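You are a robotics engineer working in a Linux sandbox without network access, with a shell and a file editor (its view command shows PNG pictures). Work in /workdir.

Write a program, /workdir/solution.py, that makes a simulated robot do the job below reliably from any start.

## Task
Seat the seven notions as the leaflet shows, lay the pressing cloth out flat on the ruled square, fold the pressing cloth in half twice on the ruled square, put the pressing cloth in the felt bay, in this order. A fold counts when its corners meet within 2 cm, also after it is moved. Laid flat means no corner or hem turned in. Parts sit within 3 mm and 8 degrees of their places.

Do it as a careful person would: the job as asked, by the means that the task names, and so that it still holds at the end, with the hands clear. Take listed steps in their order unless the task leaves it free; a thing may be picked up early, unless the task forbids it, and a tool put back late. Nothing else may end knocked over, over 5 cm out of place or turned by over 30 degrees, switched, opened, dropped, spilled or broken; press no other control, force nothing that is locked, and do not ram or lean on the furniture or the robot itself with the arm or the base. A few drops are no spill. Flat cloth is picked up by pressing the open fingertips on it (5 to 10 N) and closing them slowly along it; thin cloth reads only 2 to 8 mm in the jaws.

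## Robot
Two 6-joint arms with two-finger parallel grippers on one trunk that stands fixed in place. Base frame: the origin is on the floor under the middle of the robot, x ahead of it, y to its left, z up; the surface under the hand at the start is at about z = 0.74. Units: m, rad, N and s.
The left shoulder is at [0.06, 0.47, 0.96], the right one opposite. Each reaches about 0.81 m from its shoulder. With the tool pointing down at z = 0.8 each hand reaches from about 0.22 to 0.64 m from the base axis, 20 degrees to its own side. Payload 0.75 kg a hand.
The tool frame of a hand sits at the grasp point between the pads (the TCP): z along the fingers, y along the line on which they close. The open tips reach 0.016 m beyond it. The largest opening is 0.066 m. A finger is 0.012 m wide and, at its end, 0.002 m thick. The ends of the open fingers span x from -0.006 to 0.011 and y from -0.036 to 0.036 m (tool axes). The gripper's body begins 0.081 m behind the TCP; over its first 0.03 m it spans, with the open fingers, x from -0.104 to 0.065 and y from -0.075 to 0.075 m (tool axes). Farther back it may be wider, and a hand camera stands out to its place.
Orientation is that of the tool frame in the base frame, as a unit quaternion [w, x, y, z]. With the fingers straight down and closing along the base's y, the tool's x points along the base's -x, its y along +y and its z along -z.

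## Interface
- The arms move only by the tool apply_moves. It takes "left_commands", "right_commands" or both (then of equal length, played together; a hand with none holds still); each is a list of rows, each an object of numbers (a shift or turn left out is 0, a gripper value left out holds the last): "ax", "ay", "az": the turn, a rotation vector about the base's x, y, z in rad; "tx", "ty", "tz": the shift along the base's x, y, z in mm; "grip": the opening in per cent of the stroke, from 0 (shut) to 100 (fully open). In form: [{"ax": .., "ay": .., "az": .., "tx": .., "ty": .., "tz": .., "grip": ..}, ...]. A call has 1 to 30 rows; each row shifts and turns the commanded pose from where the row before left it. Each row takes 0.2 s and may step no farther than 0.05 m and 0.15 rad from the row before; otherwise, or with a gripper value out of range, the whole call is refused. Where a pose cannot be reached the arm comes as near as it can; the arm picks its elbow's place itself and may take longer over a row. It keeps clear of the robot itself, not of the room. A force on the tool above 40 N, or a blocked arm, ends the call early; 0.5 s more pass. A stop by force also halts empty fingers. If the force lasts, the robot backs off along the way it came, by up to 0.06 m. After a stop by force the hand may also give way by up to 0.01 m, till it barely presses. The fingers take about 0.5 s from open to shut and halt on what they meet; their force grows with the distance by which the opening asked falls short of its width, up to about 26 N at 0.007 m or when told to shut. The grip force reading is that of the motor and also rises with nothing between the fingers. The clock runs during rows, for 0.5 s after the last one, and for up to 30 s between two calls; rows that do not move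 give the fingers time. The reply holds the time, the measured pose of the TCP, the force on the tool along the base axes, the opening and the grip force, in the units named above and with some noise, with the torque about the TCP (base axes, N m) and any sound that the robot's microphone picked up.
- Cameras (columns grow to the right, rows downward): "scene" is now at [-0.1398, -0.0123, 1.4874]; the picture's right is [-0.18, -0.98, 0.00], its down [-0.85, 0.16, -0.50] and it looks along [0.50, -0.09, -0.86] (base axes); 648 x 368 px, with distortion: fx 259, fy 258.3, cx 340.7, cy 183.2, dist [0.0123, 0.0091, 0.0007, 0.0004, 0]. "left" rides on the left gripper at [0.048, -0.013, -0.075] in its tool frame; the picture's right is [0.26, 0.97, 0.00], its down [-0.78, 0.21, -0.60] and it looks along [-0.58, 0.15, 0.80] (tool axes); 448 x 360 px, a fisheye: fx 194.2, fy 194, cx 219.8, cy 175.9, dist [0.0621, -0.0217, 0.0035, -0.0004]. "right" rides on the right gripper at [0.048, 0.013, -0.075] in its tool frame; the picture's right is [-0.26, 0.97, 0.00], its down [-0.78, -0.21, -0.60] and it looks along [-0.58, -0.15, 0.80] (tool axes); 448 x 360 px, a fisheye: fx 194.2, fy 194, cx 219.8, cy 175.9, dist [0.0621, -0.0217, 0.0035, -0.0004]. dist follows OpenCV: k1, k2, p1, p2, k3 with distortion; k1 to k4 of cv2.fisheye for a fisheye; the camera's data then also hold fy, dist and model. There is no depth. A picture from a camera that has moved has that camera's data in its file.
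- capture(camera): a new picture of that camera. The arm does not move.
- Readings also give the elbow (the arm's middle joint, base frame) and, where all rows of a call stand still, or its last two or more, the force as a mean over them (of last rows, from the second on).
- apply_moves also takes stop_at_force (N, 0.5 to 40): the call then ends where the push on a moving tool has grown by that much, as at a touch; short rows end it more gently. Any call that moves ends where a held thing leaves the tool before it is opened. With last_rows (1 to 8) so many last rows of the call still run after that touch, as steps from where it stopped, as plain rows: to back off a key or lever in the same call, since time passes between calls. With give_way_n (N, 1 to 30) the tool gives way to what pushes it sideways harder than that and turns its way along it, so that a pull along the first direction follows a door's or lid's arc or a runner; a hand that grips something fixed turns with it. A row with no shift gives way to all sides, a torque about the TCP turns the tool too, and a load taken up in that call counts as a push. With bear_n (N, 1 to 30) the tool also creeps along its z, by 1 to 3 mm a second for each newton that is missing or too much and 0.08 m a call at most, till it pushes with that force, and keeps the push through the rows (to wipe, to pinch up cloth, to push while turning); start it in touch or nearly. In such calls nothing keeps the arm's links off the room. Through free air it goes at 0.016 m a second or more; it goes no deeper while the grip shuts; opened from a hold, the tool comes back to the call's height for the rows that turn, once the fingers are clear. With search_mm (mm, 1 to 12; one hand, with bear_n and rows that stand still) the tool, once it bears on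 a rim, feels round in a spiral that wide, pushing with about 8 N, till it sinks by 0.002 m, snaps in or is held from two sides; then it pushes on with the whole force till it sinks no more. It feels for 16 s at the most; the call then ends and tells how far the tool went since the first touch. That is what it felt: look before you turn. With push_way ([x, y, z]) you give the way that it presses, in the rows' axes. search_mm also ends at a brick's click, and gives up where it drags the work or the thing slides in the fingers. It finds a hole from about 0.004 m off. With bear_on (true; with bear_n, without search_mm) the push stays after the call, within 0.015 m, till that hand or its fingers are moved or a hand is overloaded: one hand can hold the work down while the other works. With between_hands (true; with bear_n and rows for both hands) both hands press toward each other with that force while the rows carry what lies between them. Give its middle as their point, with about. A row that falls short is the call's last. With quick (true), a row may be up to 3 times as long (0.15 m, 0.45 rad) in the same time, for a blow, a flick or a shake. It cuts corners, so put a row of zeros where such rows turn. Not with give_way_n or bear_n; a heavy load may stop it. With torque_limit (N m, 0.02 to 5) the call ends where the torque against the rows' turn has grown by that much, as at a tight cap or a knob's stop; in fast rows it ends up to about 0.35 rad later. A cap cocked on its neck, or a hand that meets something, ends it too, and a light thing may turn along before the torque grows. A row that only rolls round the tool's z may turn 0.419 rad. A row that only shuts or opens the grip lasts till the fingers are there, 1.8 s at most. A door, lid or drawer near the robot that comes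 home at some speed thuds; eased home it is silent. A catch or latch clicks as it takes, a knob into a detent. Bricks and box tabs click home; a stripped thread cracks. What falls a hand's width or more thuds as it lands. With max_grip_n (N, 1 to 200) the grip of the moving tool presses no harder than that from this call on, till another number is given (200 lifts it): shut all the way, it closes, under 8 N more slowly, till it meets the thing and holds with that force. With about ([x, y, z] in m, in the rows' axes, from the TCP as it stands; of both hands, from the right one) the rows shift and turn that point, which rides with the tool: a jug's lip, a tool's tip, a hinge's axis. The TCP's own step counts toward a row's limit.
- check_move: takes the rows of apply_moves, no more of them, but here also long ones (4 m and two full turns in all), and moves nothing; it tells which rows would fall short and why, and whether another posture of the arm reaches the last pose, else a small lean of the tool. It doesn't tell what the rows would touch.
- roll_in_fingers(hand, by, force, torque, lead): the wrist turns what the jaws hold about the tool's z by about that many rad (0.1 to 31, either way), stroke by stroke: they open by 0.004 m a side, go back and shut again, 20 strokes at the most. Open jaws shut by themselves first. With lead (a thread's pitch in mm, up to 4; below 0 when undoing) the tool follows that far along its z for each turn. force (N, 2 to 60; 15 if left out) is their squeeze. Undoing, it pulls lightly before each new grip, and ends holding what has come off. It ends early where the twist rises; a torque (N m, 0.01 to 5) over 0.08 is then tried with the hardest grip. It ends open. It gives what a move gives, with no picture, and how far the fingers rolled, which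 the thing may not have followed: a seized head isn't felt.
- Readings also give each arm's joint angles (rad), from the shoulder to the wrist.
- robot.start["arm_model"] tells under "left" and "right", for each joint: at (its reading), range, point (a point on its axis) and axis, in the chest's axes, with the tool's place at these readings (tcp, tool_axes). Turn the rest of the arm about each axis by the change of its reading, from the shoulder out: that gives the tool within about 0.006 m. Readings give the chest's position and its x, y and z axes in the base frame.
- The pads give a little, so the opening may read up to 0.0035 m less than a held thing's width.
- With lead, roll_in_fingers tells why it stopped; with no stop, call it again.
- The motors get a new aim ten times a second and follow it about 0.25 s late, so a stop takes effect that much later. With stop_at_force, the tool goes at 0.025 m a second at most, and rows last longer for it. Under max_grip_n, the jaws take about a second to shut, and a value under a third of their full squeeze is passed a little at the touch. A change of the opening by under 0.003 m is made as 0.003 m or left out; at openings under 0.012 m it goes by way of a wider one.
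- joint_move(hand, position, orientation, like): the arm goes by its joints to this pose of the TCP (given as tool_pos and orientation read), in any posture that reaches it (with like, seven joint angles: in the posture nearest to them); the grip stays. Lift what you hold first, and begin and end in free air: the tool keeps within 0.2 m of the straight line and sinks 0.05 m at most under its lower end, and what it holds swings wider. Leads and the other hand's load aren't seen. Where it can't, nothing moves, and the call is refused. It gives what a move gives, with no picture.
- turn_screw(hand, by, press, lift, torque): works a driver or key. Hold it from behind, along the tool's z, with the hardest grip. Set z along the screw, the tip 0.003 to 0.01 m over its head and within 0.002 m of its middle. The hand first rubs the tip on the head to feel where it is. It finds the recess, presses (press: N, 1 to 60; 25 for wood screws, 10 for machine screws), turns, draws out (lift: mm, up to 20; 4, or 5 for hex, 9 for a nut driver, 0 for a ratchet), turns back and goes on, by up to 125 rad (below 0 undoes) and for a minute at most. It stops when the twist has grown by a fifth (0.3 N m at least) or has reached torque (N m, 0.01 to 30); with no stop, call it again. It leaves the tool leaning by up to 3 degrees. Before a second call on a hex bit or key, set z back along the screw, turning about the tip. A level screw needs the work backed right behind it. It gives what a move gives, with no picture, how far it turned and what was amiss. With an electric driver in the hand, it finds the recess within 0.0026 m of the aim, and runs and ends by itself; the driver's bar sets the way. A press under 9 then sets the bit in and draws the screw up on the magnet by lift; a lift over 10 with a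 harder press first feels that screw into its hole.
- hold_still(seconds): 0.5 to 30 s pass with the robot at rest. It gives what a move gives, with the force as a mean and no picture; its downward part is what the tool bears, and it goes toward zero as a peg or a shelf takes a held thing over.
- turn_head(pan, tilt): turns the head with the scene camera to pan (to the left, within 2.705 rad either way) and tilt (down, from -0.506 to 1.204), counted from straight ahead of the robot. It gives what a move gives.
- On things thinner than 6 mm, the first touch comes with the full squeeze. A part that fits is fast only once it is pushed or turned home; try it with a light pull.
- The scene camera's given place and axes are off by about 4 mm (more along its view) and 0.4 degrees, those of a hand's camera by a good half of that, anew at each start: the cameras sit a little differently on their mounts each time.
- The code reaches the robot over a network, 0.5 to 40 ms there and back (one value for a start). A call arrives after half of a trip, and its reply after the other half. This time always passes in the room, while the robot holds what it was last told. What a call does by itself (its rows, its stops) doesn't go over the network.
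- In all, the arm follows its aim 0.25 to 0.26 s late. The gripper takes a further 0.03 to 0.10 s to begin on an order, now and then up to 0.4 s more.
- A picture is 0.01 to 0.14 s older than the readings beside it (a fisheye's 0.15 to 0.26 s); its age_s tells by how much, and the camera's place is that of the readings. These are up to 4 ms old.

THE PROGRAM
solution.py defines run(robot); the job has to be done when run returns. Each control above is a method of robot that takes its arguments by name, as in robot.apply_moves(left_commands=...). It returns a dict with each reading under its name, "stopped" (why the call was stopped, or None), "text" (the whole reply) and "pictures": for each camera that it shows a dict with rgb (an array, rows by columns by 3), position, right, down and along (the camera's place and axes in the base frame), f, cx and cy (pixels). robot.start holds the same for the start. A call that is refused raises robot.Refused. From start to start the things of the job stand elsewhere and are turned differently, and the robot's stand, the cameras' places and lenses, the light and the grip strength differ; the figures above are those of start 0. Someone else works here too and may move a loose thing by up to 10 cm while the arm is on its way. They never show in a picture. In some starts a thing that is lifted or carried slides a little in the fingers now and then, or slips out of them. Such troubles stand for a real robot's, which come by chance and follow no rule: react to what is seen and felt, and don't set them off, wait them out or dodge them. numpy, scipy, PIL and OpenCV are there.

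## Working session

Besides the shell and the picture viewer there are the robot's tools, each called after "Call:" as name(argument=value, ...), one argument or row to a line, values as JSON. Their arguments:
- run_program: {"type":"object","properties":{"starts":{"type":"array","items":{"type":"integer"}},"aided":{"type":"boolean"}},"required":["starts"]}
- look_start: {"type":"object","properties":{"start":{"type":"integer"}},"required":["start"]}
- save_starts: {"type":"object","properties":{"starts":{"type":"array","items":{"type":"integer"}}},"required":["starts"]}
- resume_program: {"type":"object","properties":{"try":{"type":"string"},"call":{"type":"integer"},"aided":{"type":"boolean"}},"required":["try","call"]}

Start 0 reads:
clock: 0.0
left_tool_pos: [0.4579, 0.3686, 1.0059]
left_orientation: [-0.01, 0.001, 1.0, 0.003]
left_force: [-0.2, 0.7, -0.3]
left_torque: [0.01, -0.06, -0.03]
left_grip_width: 0.0661
left_grip_force: 0.1
left_joint angles: [0.25, 0.199, 0.0, 1.494, 0.0, 1.471, 0.248]
left_elbow: [0.174, 0.4409, 1.2419]
right_tool_pos: [0.2766, -0.0811, 1.0678]
right_orientation: [-0.005, -0.003, 1.0, -0.01]
right_force: [1.6, 0.3, 0.7]
right_torque: [0.0, 0.0, -0.01]
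right_grip_width: 0.0661
right_grip_force: 0.0
right_joint angles: [1.063, 0.326, 0.0, 1.103, 0.002, 1.735, 1.056]
right_elbow: [0.134, -0.3371, 1.2251]
chest position: [0.0002, 0.0, 0.9599]
chest axes: [[1.0, 0.0, 0.0], [0.0, 1.0, 0.0], [0.0, 0.0, 1.0]]
head pan, tilt: [-0.182, 1.044]
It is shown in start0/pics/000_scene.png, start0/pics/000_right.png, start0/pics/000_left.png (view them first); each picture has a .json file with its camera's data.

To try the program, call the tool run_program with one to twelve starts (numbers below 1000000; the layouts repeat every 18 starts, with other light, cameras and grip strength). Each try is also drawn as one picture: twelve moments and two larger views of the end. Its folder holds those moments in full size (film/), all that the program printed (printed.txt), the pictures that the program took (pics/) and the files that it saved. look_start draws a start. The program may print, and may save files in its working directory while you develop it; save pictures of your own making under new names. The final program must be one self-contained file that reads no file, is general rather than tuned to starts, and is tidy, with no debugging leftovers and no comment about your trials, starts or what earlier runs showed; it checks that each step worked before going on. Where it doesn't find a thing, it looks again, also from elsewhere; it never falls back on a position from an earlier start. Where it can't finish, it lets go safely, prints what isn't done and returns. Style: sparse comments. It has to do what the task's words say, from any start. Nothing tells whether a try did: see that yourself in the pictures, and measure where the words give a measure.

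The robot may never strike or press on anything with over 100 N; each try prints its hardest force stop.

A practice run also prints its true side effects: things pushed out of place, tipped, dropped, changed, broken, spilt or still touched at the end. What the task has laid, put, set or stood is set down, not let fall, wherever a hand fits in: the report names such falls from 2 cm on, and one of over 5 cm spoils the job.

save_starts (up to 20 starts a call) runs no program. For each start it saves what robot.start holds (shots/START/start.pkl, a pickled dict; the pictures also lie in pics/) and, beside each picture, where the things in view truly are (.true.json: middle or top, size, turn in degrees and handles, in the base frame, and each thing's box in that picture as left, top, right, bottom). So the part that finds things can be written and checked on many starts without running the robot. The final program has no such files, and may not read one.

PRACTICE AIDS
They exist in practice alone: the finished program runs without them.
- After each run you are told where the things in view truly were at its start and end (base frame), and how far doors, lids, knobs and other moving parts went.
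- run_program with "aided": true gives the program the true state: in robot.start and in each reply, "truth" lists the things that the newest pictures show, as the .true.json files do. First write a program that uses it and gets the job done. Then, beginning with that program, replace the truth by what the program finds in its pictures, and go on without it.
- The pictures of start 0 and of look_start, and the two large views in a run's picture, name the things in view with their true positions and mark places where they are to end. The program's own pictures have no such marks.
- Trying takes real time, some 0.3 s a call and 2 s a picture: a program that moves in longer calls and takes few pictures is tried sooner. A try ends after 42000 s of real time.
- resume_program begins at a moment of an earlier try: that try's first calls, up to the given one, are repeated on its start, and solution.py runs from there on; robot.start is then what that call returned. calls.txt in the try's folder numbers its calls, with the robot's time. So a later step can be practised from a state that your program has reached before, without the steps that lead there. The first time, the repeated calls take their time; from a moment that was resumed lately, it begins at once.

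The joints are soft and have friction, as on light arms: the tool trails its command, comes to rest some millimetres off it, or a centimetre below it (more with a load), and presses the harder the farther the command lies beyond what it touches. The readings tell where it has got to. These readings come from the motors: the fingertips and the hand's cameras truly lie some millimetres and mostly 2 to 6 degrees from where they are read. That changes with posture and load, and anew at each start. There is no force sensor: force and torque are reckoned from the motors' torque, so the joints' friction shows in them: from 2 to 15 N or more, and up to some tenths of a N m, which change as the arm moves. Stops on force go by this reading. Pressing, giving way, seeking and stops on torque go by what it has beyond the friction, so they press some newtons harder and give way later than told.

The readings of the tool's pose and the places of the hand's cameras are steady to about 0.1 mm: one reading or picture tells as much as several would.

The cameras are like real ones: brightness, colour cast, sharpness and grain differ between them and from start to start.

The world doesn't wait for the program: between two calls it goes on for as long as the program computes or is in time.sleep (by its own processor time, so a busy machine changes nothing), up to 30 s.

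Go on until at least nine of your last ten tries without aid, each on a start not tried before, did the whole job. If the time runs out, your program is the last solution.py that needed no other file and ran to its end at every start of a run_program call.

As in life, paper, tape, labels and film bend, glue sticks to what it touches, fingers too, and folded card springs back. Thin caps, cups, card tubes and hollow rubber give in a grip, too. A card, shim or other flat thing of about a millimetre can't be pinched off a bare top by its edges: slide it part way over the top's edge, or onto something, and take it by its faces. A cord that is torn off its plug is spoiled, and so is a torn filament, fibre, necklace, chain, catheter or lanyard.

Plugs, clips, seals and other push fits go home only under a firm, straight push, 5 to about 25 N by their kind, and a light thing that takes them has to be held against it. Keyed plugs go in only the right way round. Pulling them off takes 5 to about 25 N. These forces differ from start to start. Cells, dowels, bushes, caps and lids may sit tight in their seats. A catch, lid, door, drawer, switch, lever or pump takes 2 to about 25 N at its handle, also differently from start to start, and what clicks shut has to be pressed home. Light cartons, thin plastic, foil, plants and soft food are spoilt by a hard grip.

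```bash
cd /workdir; ls -laR . | head -50; cat start0/pics/*.json; nproc; free -g; python3 -c "import cv2, scipy, numpy; print(cv2.__version__, scipy.__version__, numpy.__version__)"; python3 --version
```

```text
.:
total 16
drwxr-xr-x  4 agent agent 4096 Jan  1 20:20 .
drwxr-xr-x 22 root  root  4096 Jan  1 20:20 ..
drwxr-xr-x  2 agent agent 4096 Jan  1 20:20 pics
drwxr-xr-x  3 agent agent 4096 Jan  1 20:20 start0

./pics:
total 8
drwxr-xr-x 2 agent agent 4096 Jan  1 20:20 .
drwxr-xr-x 4 agent agent 4096 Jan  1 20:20 ..

./start0:
total 12
drwxr-xr-x 3 agent agent 4096 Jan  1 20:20 .
drwxr-xr-x 4 agent agent 4096 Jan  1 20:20 ..
drwxr-xr-x 2 agent agent 4096 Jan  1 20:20 pics

./start0/pics:
total 864
drwxr-xr-x 2 agent agent   4096 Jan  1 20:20 .
drwxr-xr-x 3 agent agent   4096 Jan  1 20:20 ..
-rw-r--r-- 1 agent agent    274 Jan  1  1970 000_left.json
-rw-r--r-- 1 agent agent 258296 Jan  1  1970 000_left.png
-rw-r--r-- 1 agent agent    277 Jan  1  1970 000_right.json
-rw-r--r-- 1 agent agent 249820 Jan  1  1970 000_right.png
-rw-r--r-- 1 agent agent    276 Jan  1  1970 000_scene.json
-rw-r--r-- 1 agent agent 349185 Jan  1  1970 000_scene.png
{"position": [0.4121, 0.3549, 1.0824], "right": [-0.2544, 0.967, 0.0116], "down": [0.7877, 0.2001, 0.5826], "along": [0.5611, 0.1574, -0.8126], "f": 194.2, "cx": 219.8, "cy": 175.9, "fy": 194.0, "dist": [0.0621, -0.0217, 0.0035, -0.0004], "model": "fisheye", "age_s": 0.164}{"position": [0.2299, -0.068, 1.1431], "right": [0.2516, 0.9677, -0.0206], "down": [0.7821, -0.1906, 0.5933], "along": [0.5701, -0.1653, -0.8048], "f": 194.2, "cx": 219.8, "cy": 175.9, "fy": 194.0, "dist": [0.0621, -0.0217, 0.0035, -0.0004], "model": "fisheye", "age_s": 0.193}{"position": [-0.1398, -0.0123, 1.4874], "right": [-0.1813, -0.9834, 0.0], "down": [-0.8497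, 0.1566, -0.5035], "along": [0.4951, -0.0913, -0.864], "f": 259.0, "cx": 340.7, "cy": 183.2, "fy": 258.3, "dist": [0.0123, 0.0091, 0.0007, 0.0004, 0], "model": "radial", "age_s": 0.09}2
               total        used        free      shared  buff/cache   available
Mem:               3           0           3           0           0           3
Swap:              0           0           0
4.12.0 1.16.1 2.3.5
Python 3.13.15
```

View /workdir/start0/pics/000_scene.png

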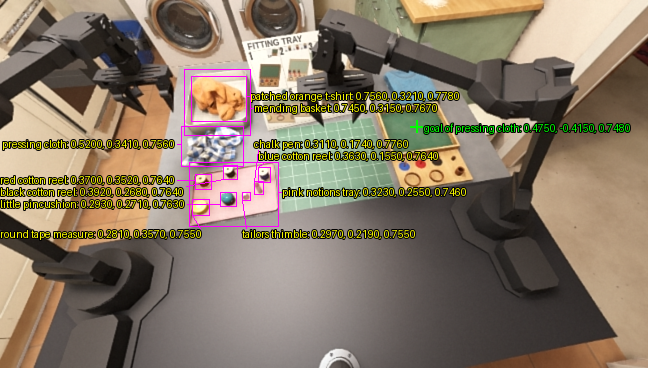

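View /workdir/start0/pics/000_right.png

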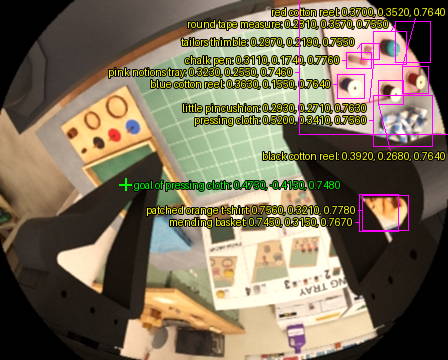

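View /workdir/start0/pics/000_left.png

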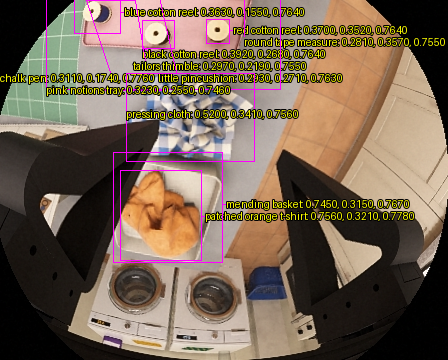

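Call:
save_starts(
  starts=[0,1,2,3,4,5,6,7,8,9,10,11,12,13,14,15,16,17],
)

```text
shots/0: start.pkl, pics/000_scene.true.json, pics/000_right.true.json, pics/000_left.true.json
shots/1: start.pkl, pics/000_scene.true.json, pics/000_right.true.json, pics/000_left.true.json
shots/2: start.pkl, pics/000_scene.true.json, pics/000_right.true.json, pics/000_left.true.json
shots/3: start.pkl, pics/000_scene.true.json, pics/000_right.true.json, pics/000_left.true.json
shots/4: start.pkl, pics/000_scene.true.json, pics/000_right.true.json, pics/000_left.true.json
shots/5: start.pkl, pics/000_scene.true.json, pics/000_right.true.json, pics/000_left.true.json
shots/6: start.pkl, pics/000_scene.true.json, pics/000_right.true.json, pics/000_left.true.json
shots/7: start.pkl, pics/000_scene.true.json, pics/000_right.true.json, pics/000_left.true.json
shots/8: start.pkl, pics/000_scene.true.json, pics/000_right.true.json, pics/000_left.true.json
shots/9: start.pkl, pics/000_scene.true.json, pics/000_right.true.json, pics/000_left.true.json
shots/10: start.pkl, pics/000_scene.true.json, pics/000_right.true.json, pics/000_left.true.json
shots/11: start.pkl, pics/000_scene.true.json, pics/000_right.true.json, pics/000_left.true.json
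shots/12: start.pkl, pics/000_scene.true.json, pics/000_right.true.json, pics/000_left.true.json
shots/13: start.pkl, pics/000_scene.true.json, pics/000_right.true.json, pics/000_left.true.json
shots/14: start.pkl, pics/000_scene.true.json, pics/000_right.true.json, pics/000_left.true.json
shots/15: start.pkl, pics/000_scene.true.json, pics/000_right.true.json, pics/000_left.true.json
shots/16: start.pkl, pics/000_scene.true.json, pics/000_right.true.json, pics/000_left.true.json
shots/17: start.pkl, pics/000_scene.true.json, pics/000_right.true.json, pics/000_left.true.json
```

Call:
look_start(
  start=1,
)

```text
clock: 0.0
left_tool_pos: [0.3988, 0.2558, 1.0289]
left_orientation: [-0.008, 0.001, 1.0, 0.005]
left_force: [0.0, 0.1, 0.8]
left_torque: [0.05, 0.0, 0.02]
left_grip_width: 0.066
left_grip_force: 0.0
left_joint angles: [0.564, 0.155, 0.0, 1.478, 0.0, 1.529, 0.56]
left_elbow: [0.1491, 0.414, 1.2469]
right_tool_pos: [0.3434, -0.0789, 0.9883]
right_orientation: [-0.007, -0.003, 1.0, -0.009]
right_force: [0.5, -0.4, -0.1]
right_torque: [0.01, -0.01, 0.04]
right_grip_width: 0.066
right_grip_force: 0.0
right_joint angles: [0.944, 0.466, 0.0, 1.15, 0.002, 1.55, 0.937]
right_elbow: [0.17, -0.3178, 1.201]
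chest position: [-0.0, -0.0001, 0.9599]
chest axes: [[1.0, 0.0, 0.0], [0.0, 1.0, 0.0], [0.0, 0.0, 1.0]]
head pan, tilt: [-0.148, 0.881]
pictures: runs/002_start1/pics/000_scene.png, runs/002_start1/pics/000_right.png, runs/002_start1/pics/000_left.png
```

```bash
cd /workdir; ls -R shots/0; cat shots/0/pics/000_scene.true.json; python3 -c "
import pickle
d=pickle.load(open('shots/0/start.pkl','rb'))
for k,v in d.items():
    if k=='pictures':
        for c,p in v.items(): print(c,{kk:(vv.shape if hasattr(vv,'shape') else vv) for kk,vv in p.items()})
    else: print(k,v)
"
```

```text
shots/0:
pics
start.pkl

shots/0/pics:
000_left.json
000_left.png
000_left.true.json
000_right.json
000_right.png
000_right.true.json
000_scene.json
000_scene.png
000_scene.true.json
{"time_s": 0.0, "things": [{"name": "blue cotton reel", "centre": [0.363, 0.155, 0.764], "size": [0.032, 0.03, 0.04], "yaw": 179.0, "tilt": 0, "foot_top_z": [0.744, 0.784], "box": [258, 167, 270, 182]}, {"name": "red cotton reel", "centre": [0.37, 0.352, 0.764], "size": [0.032, 0.03, 0.04], "yaw": -89.0, "tilt": 0, "foot_top_z": [0.744, 0.784], "box": [195, 174, 211, 189]}, {"name": "black cotton reel", "centre": [0.392, 0.268, 0.764], "size": [0.032, 0.03, 0.04], "yaw": 78.0, "tilt": 0, "foot_top_z": [0.744, 0.784], "box": [223, 165, 237, 179]}, {"name": "tailors thimble", "centre": [0.297, 0.219, 0.755], "size": [0.021, 0.02, 0.023], "yaw": 163.0, "tilt": 0, "foot_top_z": [0.744, 0.767], "box": [242, 192, 250, 200]}, {"name": "round tape measure", "centre": [0.281, 0.357, 0.755], "size": [0.045, 0.045, 0.022], "yaw": 74.0, "tilt": 0, "foot_top_z": [0.744, 0.766], "box": [192, 199, 209, 215]}, {"name": "little pincushion", "centre": [0.293, 0.271, 0.763], "size": [0.038, 0.038, 0.038], "yaw": -150.0, "tilt":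 0, "foot_top_z": [0.744, 0.782], "box": [220, 192, 236, 206]}, {"name": "chalk pen", "centre": [0.311, 0.174, 0.776], "size": [0.016, 0.016, 0.064], "yaw": 47.0, "tilt": 0, "foot_top_z": [0.744, 0.808], "box": [254, 181, 263, 194]}, {"name": "pressing cloth", "centre": [0.52, 0.341, 0.756], "corners": [[0.473, 0.446, 0.741], [0.461, 0.26, 0.748], [0.577, 0.243, 0.755], [0.589, 0.436, 0.741]], "top_z": 0.789, "own_corners": [[0.473, 0.446, 0.741], [0.46, 0.3, 0.74], [0.578, 0.287, 0.741], [0.589, 0.436, 0.741]], "lies_open": 0.3, "box": [181, 126, 243, 166]}, {"name": "ruled square", "top": [0.4, -0.08, 0.74], "size": [0.38, 0.36], "yaw": -90.0}, {"name": "felt bay", "top": [0.475, -0.415, 0.748], "size": [0.236, 0.216], "yaw": -90.0}, {"name": "pink notions tray", "centre": [0.323, 0.255, 0.746], "size": [0.27, 0.19, 0.012], "yaw": -89.0, "tilt": 0, "foot_top_z": [0.74, 0.752], "box": [189, 162, 278, 226]}, {"name": "patched orange t-shirt", "centre": [0.756, 0.321, 0.778], "corners": [[0.642, 0.295, 0.75], [0.76, 0.221, 0.746], [0.847, 0.295, 0.762], [0.781, 0.412, 0.796]], "top_z": 0.858, "own_corners": [[0.786, 0.298, 0.745], [0.728, 0.309, 0.745], [0.661, 0.288, 0.745], [0.806, 0.364, 0.745]], "lies_open": 0.17, "neck": [0.721, 0.325, 0.804], "box": [191, 76, 246, 121]}, {"name": "mending basket", "centre": [0.745, 0.315, 0.767], "size": [0.22, 0.29, 0.055], "yaw": -90.0, "tilt": 0, "foot_top_z": [0.74, 0.795], "box": [184, 69, 250, 135]}]}stopped None
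text clock: 0.0
left_tool_pos: [0.4579, 0.3686, 1.0059]
left_orientation: [-0.01, 0.001, 1.0, 0.003]
left_force: [-0.2, 0.7, -0.3]
left_torque: [0.01, -0.06, -0.03]
left_grip_width: 0.0661
left_grip_force: 0.1
left_joint angles: [0.25, 0.199, 0.0, 1.494, 0.0, 1.471, 0.248]
left_elbow: [0.174, 0.4409, 1.2419]
right_tool_pos: [0.2766, -0.0811, 1.0678]
right_orientation: [-0.005, -0.003, 1.0, -0.01]
right_force: [1.6, 0.3, 0.7]
right_torque: [0.0, 0.0, -0.01]
right_grip_width: 0.0661
right_grip_force: 0.0
right_joint angles: [1.063, 0.326, 0.0, 1.103, 0.002, 1.735, 1.056]
right_elbow: [0.134, -0.3371, 1.2251]
chest position: [0.0002, 0.0, 0.9599]
chest axes: [[1.0, 0.0, 0.0], [0.0, 1.0, 0.0], [0.0, 0.0, 1.0]]
head pan, tilt: [-0.182, 1.044]
clock 0.0
left_tool_pos [0.4579, 0.3686, 1.0059]
left_orientation [-0.01, 0.001, 1.0, 0.003]
left_force [-0.2, 0.7, -0.3]
left_torque [0.01, -0.06, -0.03]
left_grip_width 0.0661
left_grip_force 0.1
left_joint angles [0.25, 0.199, 0.0, 1.494, 0.0, 1.471, 0.248]
left_elbow [0.174, 0.4409, 1.2419]
right_tool_pos [0.2766, -0.0811, 1.0678]
right_orientation [-0.005, -0.003, 1.0, -0.01]
right_force [1.6, 0.3, 0.7]
right_torque [0.0, 0.0, -0.01]
right_grip_width 0.0661
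right_grip_force 0.0
right_joint angles [1.063, 0.326, 0.0, 1.103, 0.002, 1.735, 1.056]
right_elbow [0.134, -0.3371, 1.2251]
chest position [0.0002, 0.0, 0.9599]
chest axes [[1.0, 0.0, 0.0], [0.0, 1.0, 0.0], [0.0, 0.0, 1.0]]
head pan, tilt [-0.182, 1.044]
scene {'position': (3,), 'right': (3,), 'down': (3,), 'along': (3,), 'f': 259.0, 'cx': 340.7, 'cy': 183.2, 'fy': 258.3, 'dist': (5,), 'model': 'radial', 'age_s': 0.09, 'rgb': (368, 648, 3)}
right {'position': (3,), 'right': (3,), 'down': (3,), 'along': (3,), 'f': 194.2, 'cx': 219.8, 'cy': 175.9, 'fy': 194.0, 'dist': (4,), 'model': 'fisheye', 'age_s': 0.193, 'rgb': (360, 448, 3)}
left {'position': (3,), 'right': (3,), 'down': (3,), 'along': (3,), 'f': 194.2, 'cx': 219.8, 'cy': 175.9, 'fy': 194.0, 'dist': (4,), 'model': 'fisheye', 'age_s': 0.164, 'rgb': (360, 448, 3)}
arm_model {'left': {'at': [0.25045, 0.19844, 0.00017, 1.4947, -0.00052, 1.47184, 0.24871], 'range': [[-3.05433, 3.05433], [-1.81514, 1.22173], [0.0, 0.0], [0.03491, 3.10669], [-3.05433, 3.05433], [-1.8326, 2.19911], [-3.05433, 3.05433]], 'point': [[0.06, 0.47, -0.0481], [0.06, 0.47, 0.0], [0.06, 0.47, 0.0], [0.1738, 0.4409, 0.2824], [0.3662, 0.3917, 0.258], [0.4623, 0.3671, 0.2458], [0.46, 0.3678, 0.1411]], 'axis': [[0.0, 0.0, -1.0], [0.2478, 0.9688, 0.0], [0.0, 0.0, 0.0], [0.2478, 0.9688, 0.0], [-0.9616, 0.2459, 0.1219], [0.2478, 0.9688, 0.0006], [0.0224, -0.0063, 0.9997]], 'slides': [False, False, False, False, False, False, False], 'tcp': [0.4579, 0.3684, 0.0461], 'tool_axes': [[-0.9998, 0.0009, 0.0216], [0.0011, 1.0, 0.0063], [-0.0216, 0.0063, -0.9997]]}, 'right': {'at': [1.06221, 0.32655, 0.0, 1.10218, 0.00105, 1.73556, 1.05645], 'range': [[-3.05433, 3.05433], [-1.81514, 1.22173], [0.0, 0.0], [0.03491, 3.10669], [-3.05433, 3.05433], [-1.8326, 2.19911],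 [-3.05433, 3.05433]], 'point': [[0.06, -0.47, -0.048], [0.06, -0.47, 0.0], [0.06, -0.47, 0.0], [0.1343, -0.3367, 0.2651], [0.2307, -0.1638, 0.2934], [0.279, -0.0773, 0.3075], [0.2777, -0.0793, 0.2028]], 'axis': [[0.0, 0.0, 1.0], [-0.8734, 0.487, 0.0], [0.0, 0.0, 0.0], [-0.8734, 0.487, 0.0], [0.4821, 0.8646, 0.1416], [-0.8735, 0.4869, 0.001], [-0.0118, -0.0193, -0.9997]], 'slides': [False, False, False, False, False, False, False], 'tcp': [0.2767, -0.0812, 0.1079], 'tool_axes': [[-0.9999, -0.005, 0.0111], [-0.0052, 0.9998, -0.0192], [-0.011, -0.0193, -0.9998]]}}
```

View /workdir/runs/002_start1/pics/000_scene.png

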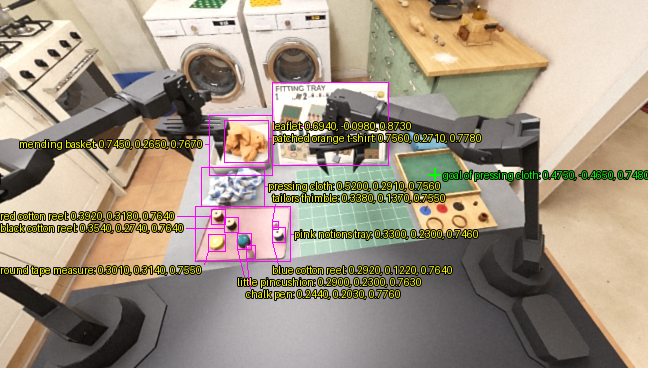

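```bash
cd /workdir; mkdir -p view; python3 -c "
import pickle, json, cv2, numpy as np
ims=[]
for s in range(18):
    d=pickle.load(open(f'shots/{s}/start.pkl','rb'))
    im=d['pictures']['scene']['rgb'][:,:,::-1].copy()
    cv2.putText(im,str(s),(5,20),0,0.7,(0,0,255),2)
    ims.append(im)
    t={}
    for c in ['scene','left','right']:
        for th in json.load(open(f'shots/{s}/pics/000_{c}.true.json'))['things']: t[th['name']]=th
    print(s, d['head pan, tilt'], np.round(d['pictures']['scene']['position'],3), d['left_tool_pos'], d['right_tool_pos'])
    for k,v in t.items():
        print('   ',k, v.get('centre',v.get('top')), v.get('yaw'), v.get('size') if s==0 else '', v.get('own_corners','') if 'cloth' in k else '', v.get('lies_open',''))
for k in range(2):
    cv2.imwrite(f'view/m{k}.png',np.vstack([np.hstack(ims[k*9+i*3:k*9+i*3+3]) for i in range(3)]))
"
```

```text
0 [-0.182, 1.044] [-0.14  -0.012  1.487] [0.4579, 0.3686, 1.0059] [0.2766, -0.0811, 1.0678]
    blue cotton reel [0.363, 0.155, 0.764] 179.0 [0.032, 0.03, 0.04]  
    red cotton reel [0.37, 0.352, 0.764] -89.0 [0.032, 0.03, 0.04]  
    black cotton reel [0.392, 0.268, 0.764] 78.0 [0.032, 0.03, 0.04]  
    tailors thimble [0.297, 0.219, 0.755] 163.0 [0.021, 0.02, 0.023]  
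    round tape measure [0.281, 0.357, 0.755] 74.0 [0.045, 0.045, 0.022]  
    little pincushion [0.293, 0.271, 0.763] -150.0 [0.038, 0.038, 0.038]  
    chalk pen [0.311, 0.174, 0.776] 47.0 [0.016, 0.016, 0.064]  
    pressing cloth [0.52, 0.341, 0.756] None None [[0.473, 0.446, 0.741], [0.46, 0.3, 0.74], [0.578, 0.287, 0.741], [0.589, 0.436, 0.741]] 0.3
    ruled square [0.4, -0.08, 0.74] -90.0 [0.38, 0.36]  
    felt bay [0.475, -0.415, 0.748] -90.0 [0.236, 0.216]  
    pink notions tray [0.323, 0.255, 0.746] -89.0 [0.27, 0.19, 0.012]  
    patched orange t-shirt [0.756, 0.321, 0.778] None None  0.17
    mending basket [0.745, 0.315, 0.767] -90.0 [0.22, 0.29, 0.055]  
1 [-0.148, 0.881] [-0.13  -0.012  1.5  ] [0.3988, 0.2558, 1.0289] [0.3434, -0.0789, 0.9883]
    blue cotton reel [0.292, 0.122, 0.764] 109.0   
    red cotton reel [0.392, 0.318, 0.764] -97.0   
    black cotton reel [0.354, 0.274, 0.764] 96.0   
    tailors thimble [0.338, 0.137, 0.755] -102.0   
    round tape measure [0.301, 0.314, 0.755] -97.0   
    little pincushion [0.29, 0.23, 0.763] -97.0   
    chalk pen [0.244, 0.203, 0.776] -31.0   
    pressing cloth [0.52, 0.291, 0.756] None  [[0.473, 0.396, 0.741], [0.46, 0.25, 0.74], [0.578, 0.237, 0.741], [0.589, 0.386, 0.741]] 0.3
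    ruled square [0.4, -0.13, 0.74] -90.0   
    felt bay [0.475, -0.465, 0.748] -90.0   
    pink notions tray [0.33, 0.23, 0.746] -97.0   
    leaflet [0.694, -0.098, 0.873] -96.0   
    patched orange t-shirt [0.756, 0.271, 0.778] None   0.17
    mending basket [0.745, 0.265, 0.767] -90.0   
2 [-0.25, 1.005] [-0.139 -0.017  1.491] [0.3094, 0.1729, 1.0511] [0.3298, -0.1258, 1.0329]
    blue cotton reel [0.504, 0.128, 0.76] -159.0   
    red cotton reel [0.417, 0.139, 0.764] 53.0   
    black cotton reel [0.287, 0.176, 0.764] 87.0   
    tailors thimble [0.336, 0.159, 0.755] -97.0   
    round tape measure [0.391, 0.29, 0.755] 160.0   
    little pincushion [0.298, 0.286, 0.763] 33.0   
    chalk pen [0.301, 0.13, 0.776] -168.0   
    pressing cloth [0.57, 0.291, 0.756] None  [[0.523, 0.396, 0.741], [0.51, 0.25, 0.74], [0.628, 0.237, 0.741], [0.639, 0.386, 0.741]] 0.3
    ruled square [0.45, -0.13, 0.74] -90.0   
    felt bay [0.525, -0.465, 0.748] -90.0   
    pink notions tray [0.362, 0.234, 0.746] -92.0   
3 [-0.195, 1.129] [-0.147 -0.012  1.483] [0.334, 0.1142, 1.0022] [0.3579, -0.215, 1.0494]
    blue cotton reel [0.334, 0.115, 0.764] -46.0   
    red cotton reel [0.315, 0.236, 0.764] -20.0   
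    black cotton reel [0.345, 0.179, 0.764] -22.0   
    tailors thimble [0.392, 0.263, 0.755] -48.0   
    round tape measure [0.455, 0.065, 0.751] -150.0   
    little pincushion [0.266, 0.125, 0.763] 104.0   
    chalk pen [0.252, 0.062, 0.776] -48.0   
    pressing cloth [0.52, 0.241, 0.756] None  [[0.473, 0.346, 0.741], [0.46, 0.2, 0.74], [0.578, 0.187, 0.741], [0.589, 0.336, 0.741]] 0.3
    ruled square [0.4, -0.18, 0.74] -90.0   
    felt bay [0.475, -0.515, 0.748] -90.0   
    pink notions tray [0.312, 0.165, 0.746] -90.0   
    leaflet [0.701, -0.163, 0.873] -93.0   
    wooden fitting tray [0.41, -0.515, 0.758] -90.0   
4 [0.075, 0.843] [-0.128  0.006  1.504] [0.3573, 0.2174, 1.0307] [0.2812, -0.0614, 0.9499]
    blue cotton reel [0.434, 0.161, 0.764] 82.0   
    red cotton reel [0.382, 0.104, 0.764] 111.0   
    black cotton reel [0.446, 0.226, 0.764] 150.0   
    tailors thimble [0.295, 0.111, 0.755] 57.0   
    round tape measure [0.352, 0.318, 0.755] 94.0   
    little pincushion [0.322, 0.226, 0.763] 37.0   
    chalk pen [0.349, 0.177, 0.776] -177.0   
    pressing cloth [0.57, 0.291, 0.756] None  [[0.523, 0.396, 0.741], [0.51, 0.25, 0.74], [0.628, 0.237, 0.741], [0.639, 0.386, 0.741]] 0.3
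    ruled square [0.45, -0.13, 0.74] -90.0   
    felt bay [0.525, -0.465, 0.748] -90.0   
    pink notions tray [0.375, 0.215, 0.746] -90.0   
5 [-0.164, 1.066] [-0.142 -0.011  1.487] [0.4169, 0.3415, 1.0802] [0.2868, -0.0249, 1.0746]
    blue cotton reel [0.321, 0.177, 0.764] 115.0   
    red cotton reel [0.451, 0.204, 0.76] -140.0   
    black cotton reel [0.346, 0.337, 0.764] -41.0   
    tailors thimble [0.394, 0.249, 0.755] -153.0   
    round tape measure [0.272, 0.31, 0.755] -87.0   
    little pincushion [0.252, 0.217, 0.763] -31.0   
    chalk pen [0.322, 0.259, 0.776] -27.0   
    pressing cloth [0.52, 0.341, 0.756] None  [[0.473, 0.446, 0.741], [0.46, 0.3, 0.74], [0.578, 0.287, 0.741], [0.589, 0.436, 0.741]] 0.3
    ruled square [0.4, -0.08, 0.74] -90.0   
    felt bay [0.475, -0.415, 0.748] -90.0   
    pink notions tray [0.316, 0.232, 0.746] -87.0   
6 [-0.082, 1.148] [-0.147 -0.005  1.482] [0.3032, 0.1837, 1.0748] [0.2845, -0.0416, 1.0358]
    blue cotton reel [0.438, 0.187, 0.76] -99.0   
    red cotton reel [0.347, 0.37, 0.764] 47.0   
    black cotton reel [0.375, 0.297, 0.764] -90.0   
    tailors thimble [0.299, 0.167, 0.755] -105.0   
    round tape measure [0.279, 0.324, 0.755] -69.0   
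    little pincushion [0.313, 0.25, 0.763] -54.0   
    chalk pen [0.242, 0.157, 0.776] -7.0   
    pressing cloth [0.519, 0.341, 0.756] None  [[0.473, 0.446, 0.741], [0.46, 0.3, 0.74], [0.577, 0.287, 0.741], [0.589, 0.436, 0.741]] 0.3
    ruled square [0.4, -0.08, 0.74] -90.0   
    felt bay [0.475, -0.415, 0.748] -90.0   
    pink notions tray [0.325, 0.265, 0.746] -90.0   
7 [0.044, 0.995] [-0.136  0.003  1.492] [0.4396, 0.3634, 1.0565] [0.3489, -0.0396, 0.985]
    blue cotton reel [0.395, 0.175, 0.764] -127.0   
    red cotton reel [0.454, 0.154, 0.76] 123.0   
    black cotton reel [0.283, 0.157, 0.764] -37.0   
    tailors thimble [0.269, 0.211, 0.755] -139.0   
    round tape measure [0.269, 0.373, 0.755] -46.0   
    little pincushion [0.379, 0.358, 0.763] 43.0   
    chalk pen [0.339, 0.217, 0.776] 13.0   
    pressing cloth [0.519, 0.341, 0.756] None  [[0.473, 0.446, 0.741], [0.46, 0.3, 0.74], [0.577, 0.287, 0.741], [0.589, 0.436, 0.741]] 0.3
    ruled square [0.4, -0.08, 0.74] -90.0   
    felt bay [0.475, -0.415, 0.748] -90.0   
    pink notions tray [0.325, 0.265, 0.746] -90.0   
    patched orange t-shirt [0.756, 0.321, 0.778] None   0.17
    leaflet [0.746, -0.087, 0.873] -104.0   
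    mending basket [0.745, 0.315, 0.767] -90.0   
    wooden fitting tray [0.41, -0.415, 0.758] -90.0   
8 [-0.084, 0.883] [-0.13  -0.006  1.5  ] [0.3347, 0.1133, 0.9779] [0.3328, -0.1173, 0.9753]
    blue cotton reel [0.348, 0.258, 0.764] 149.0   
    red cotton reel [0.293, 0.188, 0.764] -59.0   
    black cotton reel [0.379, 0.058, 0.764] 38.0   
    tailors thimble [0.23, 0.088, 0.755] 109.0   
    round tape measure [0.383, 0.192, 0.755] -9.0   
    little pincushion [0.337, 0.126, 0.763] 24.0   
    chalk pen [0.23, 0.179, 0.776] 42.0   
    pressing cloth [0.52, 0.241, 0.756] None  [[0.473, 0.346, 0.741], [0.46, 0.2, 0.74], [0.578, 0.187, 0.741], [0.589, 0.336, 0.741]] 0.3
    ruled square [0.4, -0.18, 0.74] -90.0   
    felt bay [0.475, -0.515, 0.748] -90.0   
    pink notions tray [0.312, 0.165, 0.746] -94.0   
    leaflet [0.74, -0.183, 0.873] -93.0   
9 [-0.094, 0.859] [-0.129 -0.007  1.502] [0.3259, 0.1371, 1.0408] [0.3343, -0.1114, 0.9888]
    blue cotton reel [0.303, 0.128, 0.764] -158.0   
    red cotton reel [0.288, 0.179, 0.764] -172.0   
    black cotton reel [0.456, 0.111, 0.76] 163.0   
    tailors thimble [0.356, 0.145, 0.755] -172.0   
    round tape measure [0.292, 0.275, 0.755] 129.0   
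    little pincushion [0.381, 0.22, 0.763] 144.0   
    chalk pen [0.242, 0.127, 0.776] -17.0   
    pressing cloth [0.52, 0.291, 0.756] None  [[0.473, 0.396, 0.741], [0.46, 0.25, 0.74], [0.578, 0.237, 0.741], [0.589, 0.386, 0.741]] 0.3
    ruled square [0.4, -0.13, 0.74] -90.0   
    felt bay [0.475, -0.465, 0.748] -90.0   
    pink notions tray [0.31, 0.209, 0.746] -92.0   
    leaflet [0.715, -0.148, 0.873] -90.0   
    wooden fitting tray [0.41, -0.465, 0.758] -90.0   
10 [-0.145, 0.956] [-0.135 -0.01   1.495] [0.4753, 0.3402, 0.9797] [0.3331, -0.1167, 1.0426]
    blue cotton reel [0.401, 0.105, 0.764] 25.0   
    red cotton reel [0.39, 0.325, 0.764] -132.0   
    black cotton reel [0.377, 0.234, 0.764] 136.0   
    tailors thimble [0.45, 0.154, 0.751] 45.0   
    round tape measure [0.3, 0.322, 0.755] -104.0   
    little pincushion [0.253, 0.23, 0.763] -157.0   
    chalk pen [0.323, 0.27, 0.776] -146.0   
    pressing cloth [0.52, 0.291, 0.756] None  [[0.473, 0.396, 0.741], [0.46, 0.25, 0.74], [0.578, 0.237, 0.741], [0.589, 0.386, 0.741]] 0.3
    ruled square [0.4, -0.13, 0.74] -90.0   
    felt bay [0.475, -0.465, 0.748] -90.0   
    pink notions tray [0.325, 0.215, 0.746] -90.0   
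    patched orange t-shirt [0.756, 0.271, 0.778] None   0.17
    mending basket [0.745, 0.265, 0.767] -90.0   
    leaflet [0.731, -0.124, 0.873] -82.0   
11 [-0.178, 0.899] [-0.132 -0.014  1.499] [0.3974, 0.314, 0.9733] [0.2742, -0.0882, 1.0725]
    blue cotton reel [0.467, 0.17, 0.764] -87.0   
    red cotton reel [0.444, 0.344, 0.764] 172.0   
    black cotton reel [0.424, 0.225, 0.764] -81.0   
    tailors thimble [0.491, 0.253, 0.755] -68.0   
    round tape measure [0.346, 0.37, 0.755] 33.0   
    little pincushion [0.398, 0.175, 0.763] 92.0   
    chalk pen [0.521, 0.198, 0.772] 148.0   
    pressing cloth [0.62, 0.341, 0.756] None  [[0.573, 0.446, 0.741], [0.56, 0.3, 0.74], [0.678, 0.287, 0.741], [0.689, 0.436, 0.741]] 0.3
    ruled square [0.5, -0.08, 0.74] -90.0   
    felt bay [0.575, -0.415, 0.748] -90.0   
    pink notions tray [0.412, 0.264, 0.746] -87.0   
12 [0.044, 1.063] [-0.141  0.003  1.487] [0.2689, 0.1082, 1.0742] [0.3677, -0.1978, 1.0243]
    blue cotton reel [0.375, 0.069, 0.764] -90.0   
    red cotton reel [0.365, 0.268, 0.764] -70.0   
    black cotton reel [0.375, 0.197, 0.764] -90.0   
    tailors thimble [0.325, 0.063, 0.755] -112.0   
    round tape measure [0.258, 0.258, 0.755] -13.0   
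    little pincushion [0.294, 0.141, 0.763] 36.0   
    chalk pen [0.43, 0.063, 0.772] 117.0   
    pressing cloth [0.52, 0.241, 0.756] None  [[0.473, 0.346, 0.741], [0.46, 0.2, 0.74], [0.578, 0.187, 0.741], [0.589, 0.336, 0.741]] 0.3
    ruled square [0.4, -0.18, 0.74] -90.0   
    felt bay [0.475, -0.515, 0.748] -90.0   
    pink notions tray [0.325, 0.165, 0.746] -90.0   
    leaflet [0.705, -0.216, 0.873] -88.0   
    wooden fitting tray [0.41, -0.515, 0.758] -90.0   
13 [-0.354, 1.072] [-0.145 -0.023  1.487] [0.3241, 0.1418, 1.0243] [0.2778, -0.08, 1.0469]
    blue cotton reel [0.455, 0.136, 0.76] -50.0   
    red cotton reel [0.359, 0.211, 0.764] 135.0   
    black cotton reel [0.364, 0.159, 0.764] -175.0   
    tailors thimble [0.312, 0.133, 0.755] -170.0   
    round tape measure [0.29, 0.281, 0.755] -139.0   
    little pincushion [0.243, 0.2, 0.763] 153.0   
    chalk pen [0.231, 0.13, 0.776] -21.0   
    pressing cloth [0.519, 0.291, 0.756] None  [[0.473, 0.396, 0.741], [0.46, 0.25, 0.74], [0.578, 0.237, 0.741], [0.589, 0.386, 0.741]] 0.3
    ruled square [0.4, -0.13, 0.74] -90.0   
    felt bay [0.475, -0.465, 0.748] -90.0   
    pink notions tray [0.309, 0.204, 0.746] -87.0   
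14 [-0.133, 1.091] [-0.143 -0.008  1.486] [0.3263, 0.137, 1.0142] [0.369, -0.1954, 0.9994]
    blue cotton reel [0.342, 0.06, 0.764] -137.0   
    red cotton reel [0.307, 0.25, 0.764] -177.0   
    black cotton reel [0.238, 0.152, 0.764] 111.0   
    tailors thimble [0.436, 0.11, 0.751] 168.0   
    round tape measure [0.253, 0.268, 0.755] 0.0   
    little pincushion [0.327, 0.124, 0.763] 93.0   
    chalk pen [0.319, 0.181, 0.776] 94.0   
    pressing cloth [0.52, 0.241, 0.756] None  [[0.473, 0.346, 0.741], [0.46, 0.2, 0.74], [0.578, 0.187, 0.741], [0.589, 0.336, 0.741]] 0.3
    ruled square [0.4, -0.18, 0.74] -90.0   
    felt bay [0.475, -0.515, 0.748] -90.0   
    pink notions tray [0.313, 0.165, 0.746] -93.0   
    leaflet [0.714, -0.144, 0.873] -89.0   
    wooden fitting tray [0.41, -0.515, 0.758] -90.0   
15 [-0.059, 1.08] [-0.142 -0.004  1.486] [0.337, 0.1061, 1.0074] [0.3724, -0.1889, 0.9977]
    blue cotton reel [0.278, 0.15, 0.764] 31.0   
    red cotton reel [0.398, 0.274, 0.764] 117.0   
    black cotton reel [0.455, 0.068, 0.76] 137.0   
    tailors thimble [0.401, 0.071, 0.755] 141.0   
    round tape measure [0.256, 0.274, 0.755] 7.0   
    little pincushion [0.371, 0.196, 0.763] 99.0   
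    chalk pen [0.309, 0.085, 0.776] -94.0   
    pressing cloth [0.52, 0.241, 0.756] None  [[0.473, 0.346, 0.741], [0.46, 0.2, 0.74], [0.578, 0.187, 0.741], [0.589, 0.336, 0.741]] 0.3
    ruled square [0.4, -0.18, 0.74] -90.0   
    felt bay [0.475, -0.515, 0.748] -90.0   
    pink notions tray [0.325, 0.165, 0.746] -90.0   
    leaflet [0.726, -0.188, 0.873] -89.0   
    wooden fitting tray [0.41, -0.515, 0.758] -90.0   
16 [-0.325, 1.108] [-0.147 -0.02   1.484] [0.3558, 0.22, 1.052] [0.3328, -0.1184, 1.0323]
    blue cotton reel [0.319, 0.243, 0.764] -175.0   
    red cotton reel [0.39, 0.304, 0.764] -32.0   
    black cotton reel [0.325, 0.3, 0.764] -154.0   
    tailors thimble [0.263, 0.108, 0.755] -133.0   
    round tape measure [0.259, 0.304, 0.755] 174.0   
    little pincushion [0.331, 0.128, 0.763] 88.0   
    chalk pen [0.237, 0.204, 0.776] -127.0   
    pressing cloth [0.519, 0.291, 0.756] None  [[0.473, 0.396, 0.741], [0.46, 0.25, 0.74], [0.578, 0.237, 0.741], [0.589, 0.386, 0.741]] 0.3
    ruled square [0.4, -0.13, 0.74] -90.0   
    felt bay [0.475, -0.465, 0.748] -90.0   
    pink notions tray [0.321, 0.198, 0.746] -87.0   
17 [-0.25, 1.107] [-0.146 -0.016  1.485] [0.3875, 0.2414, 1.0374] [0.282, -0.0599, 1.0629]
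    blue cotton reel [0.385, 0.188, 0.764] 110.0   
    red cotton reel [0.277, 0.371, 0.764] 90.0   
    black cotton reel [0.454, 0.225, 0.76] 147.0   
    tailors thimble [0.255, 0.185, 0.755] -153.0   
    round tape measure [0.245, 0.268, 0.755] 57.0   
    little pincushion [0.319, 0.274, 0.763] -179.0   
    chalk pen [0.33, 0.333, 0.776] -173.0   
    pressing cloth [0.52, 0.341, 0.756] None  [[0.473, 0.446, 0.741], [0.46, 0.3, 0.74], [0.578, 0.287, 0.741], [0.589, 0.436, 0.741]] 0.3
    ruled square [0.4, -0.08, 0.74] -90.0   
    felt bay [0.475, -0.415, 0.748] -90.0   
    pink notions tray [0.311, 0.295, 0.746] -87.0   
```

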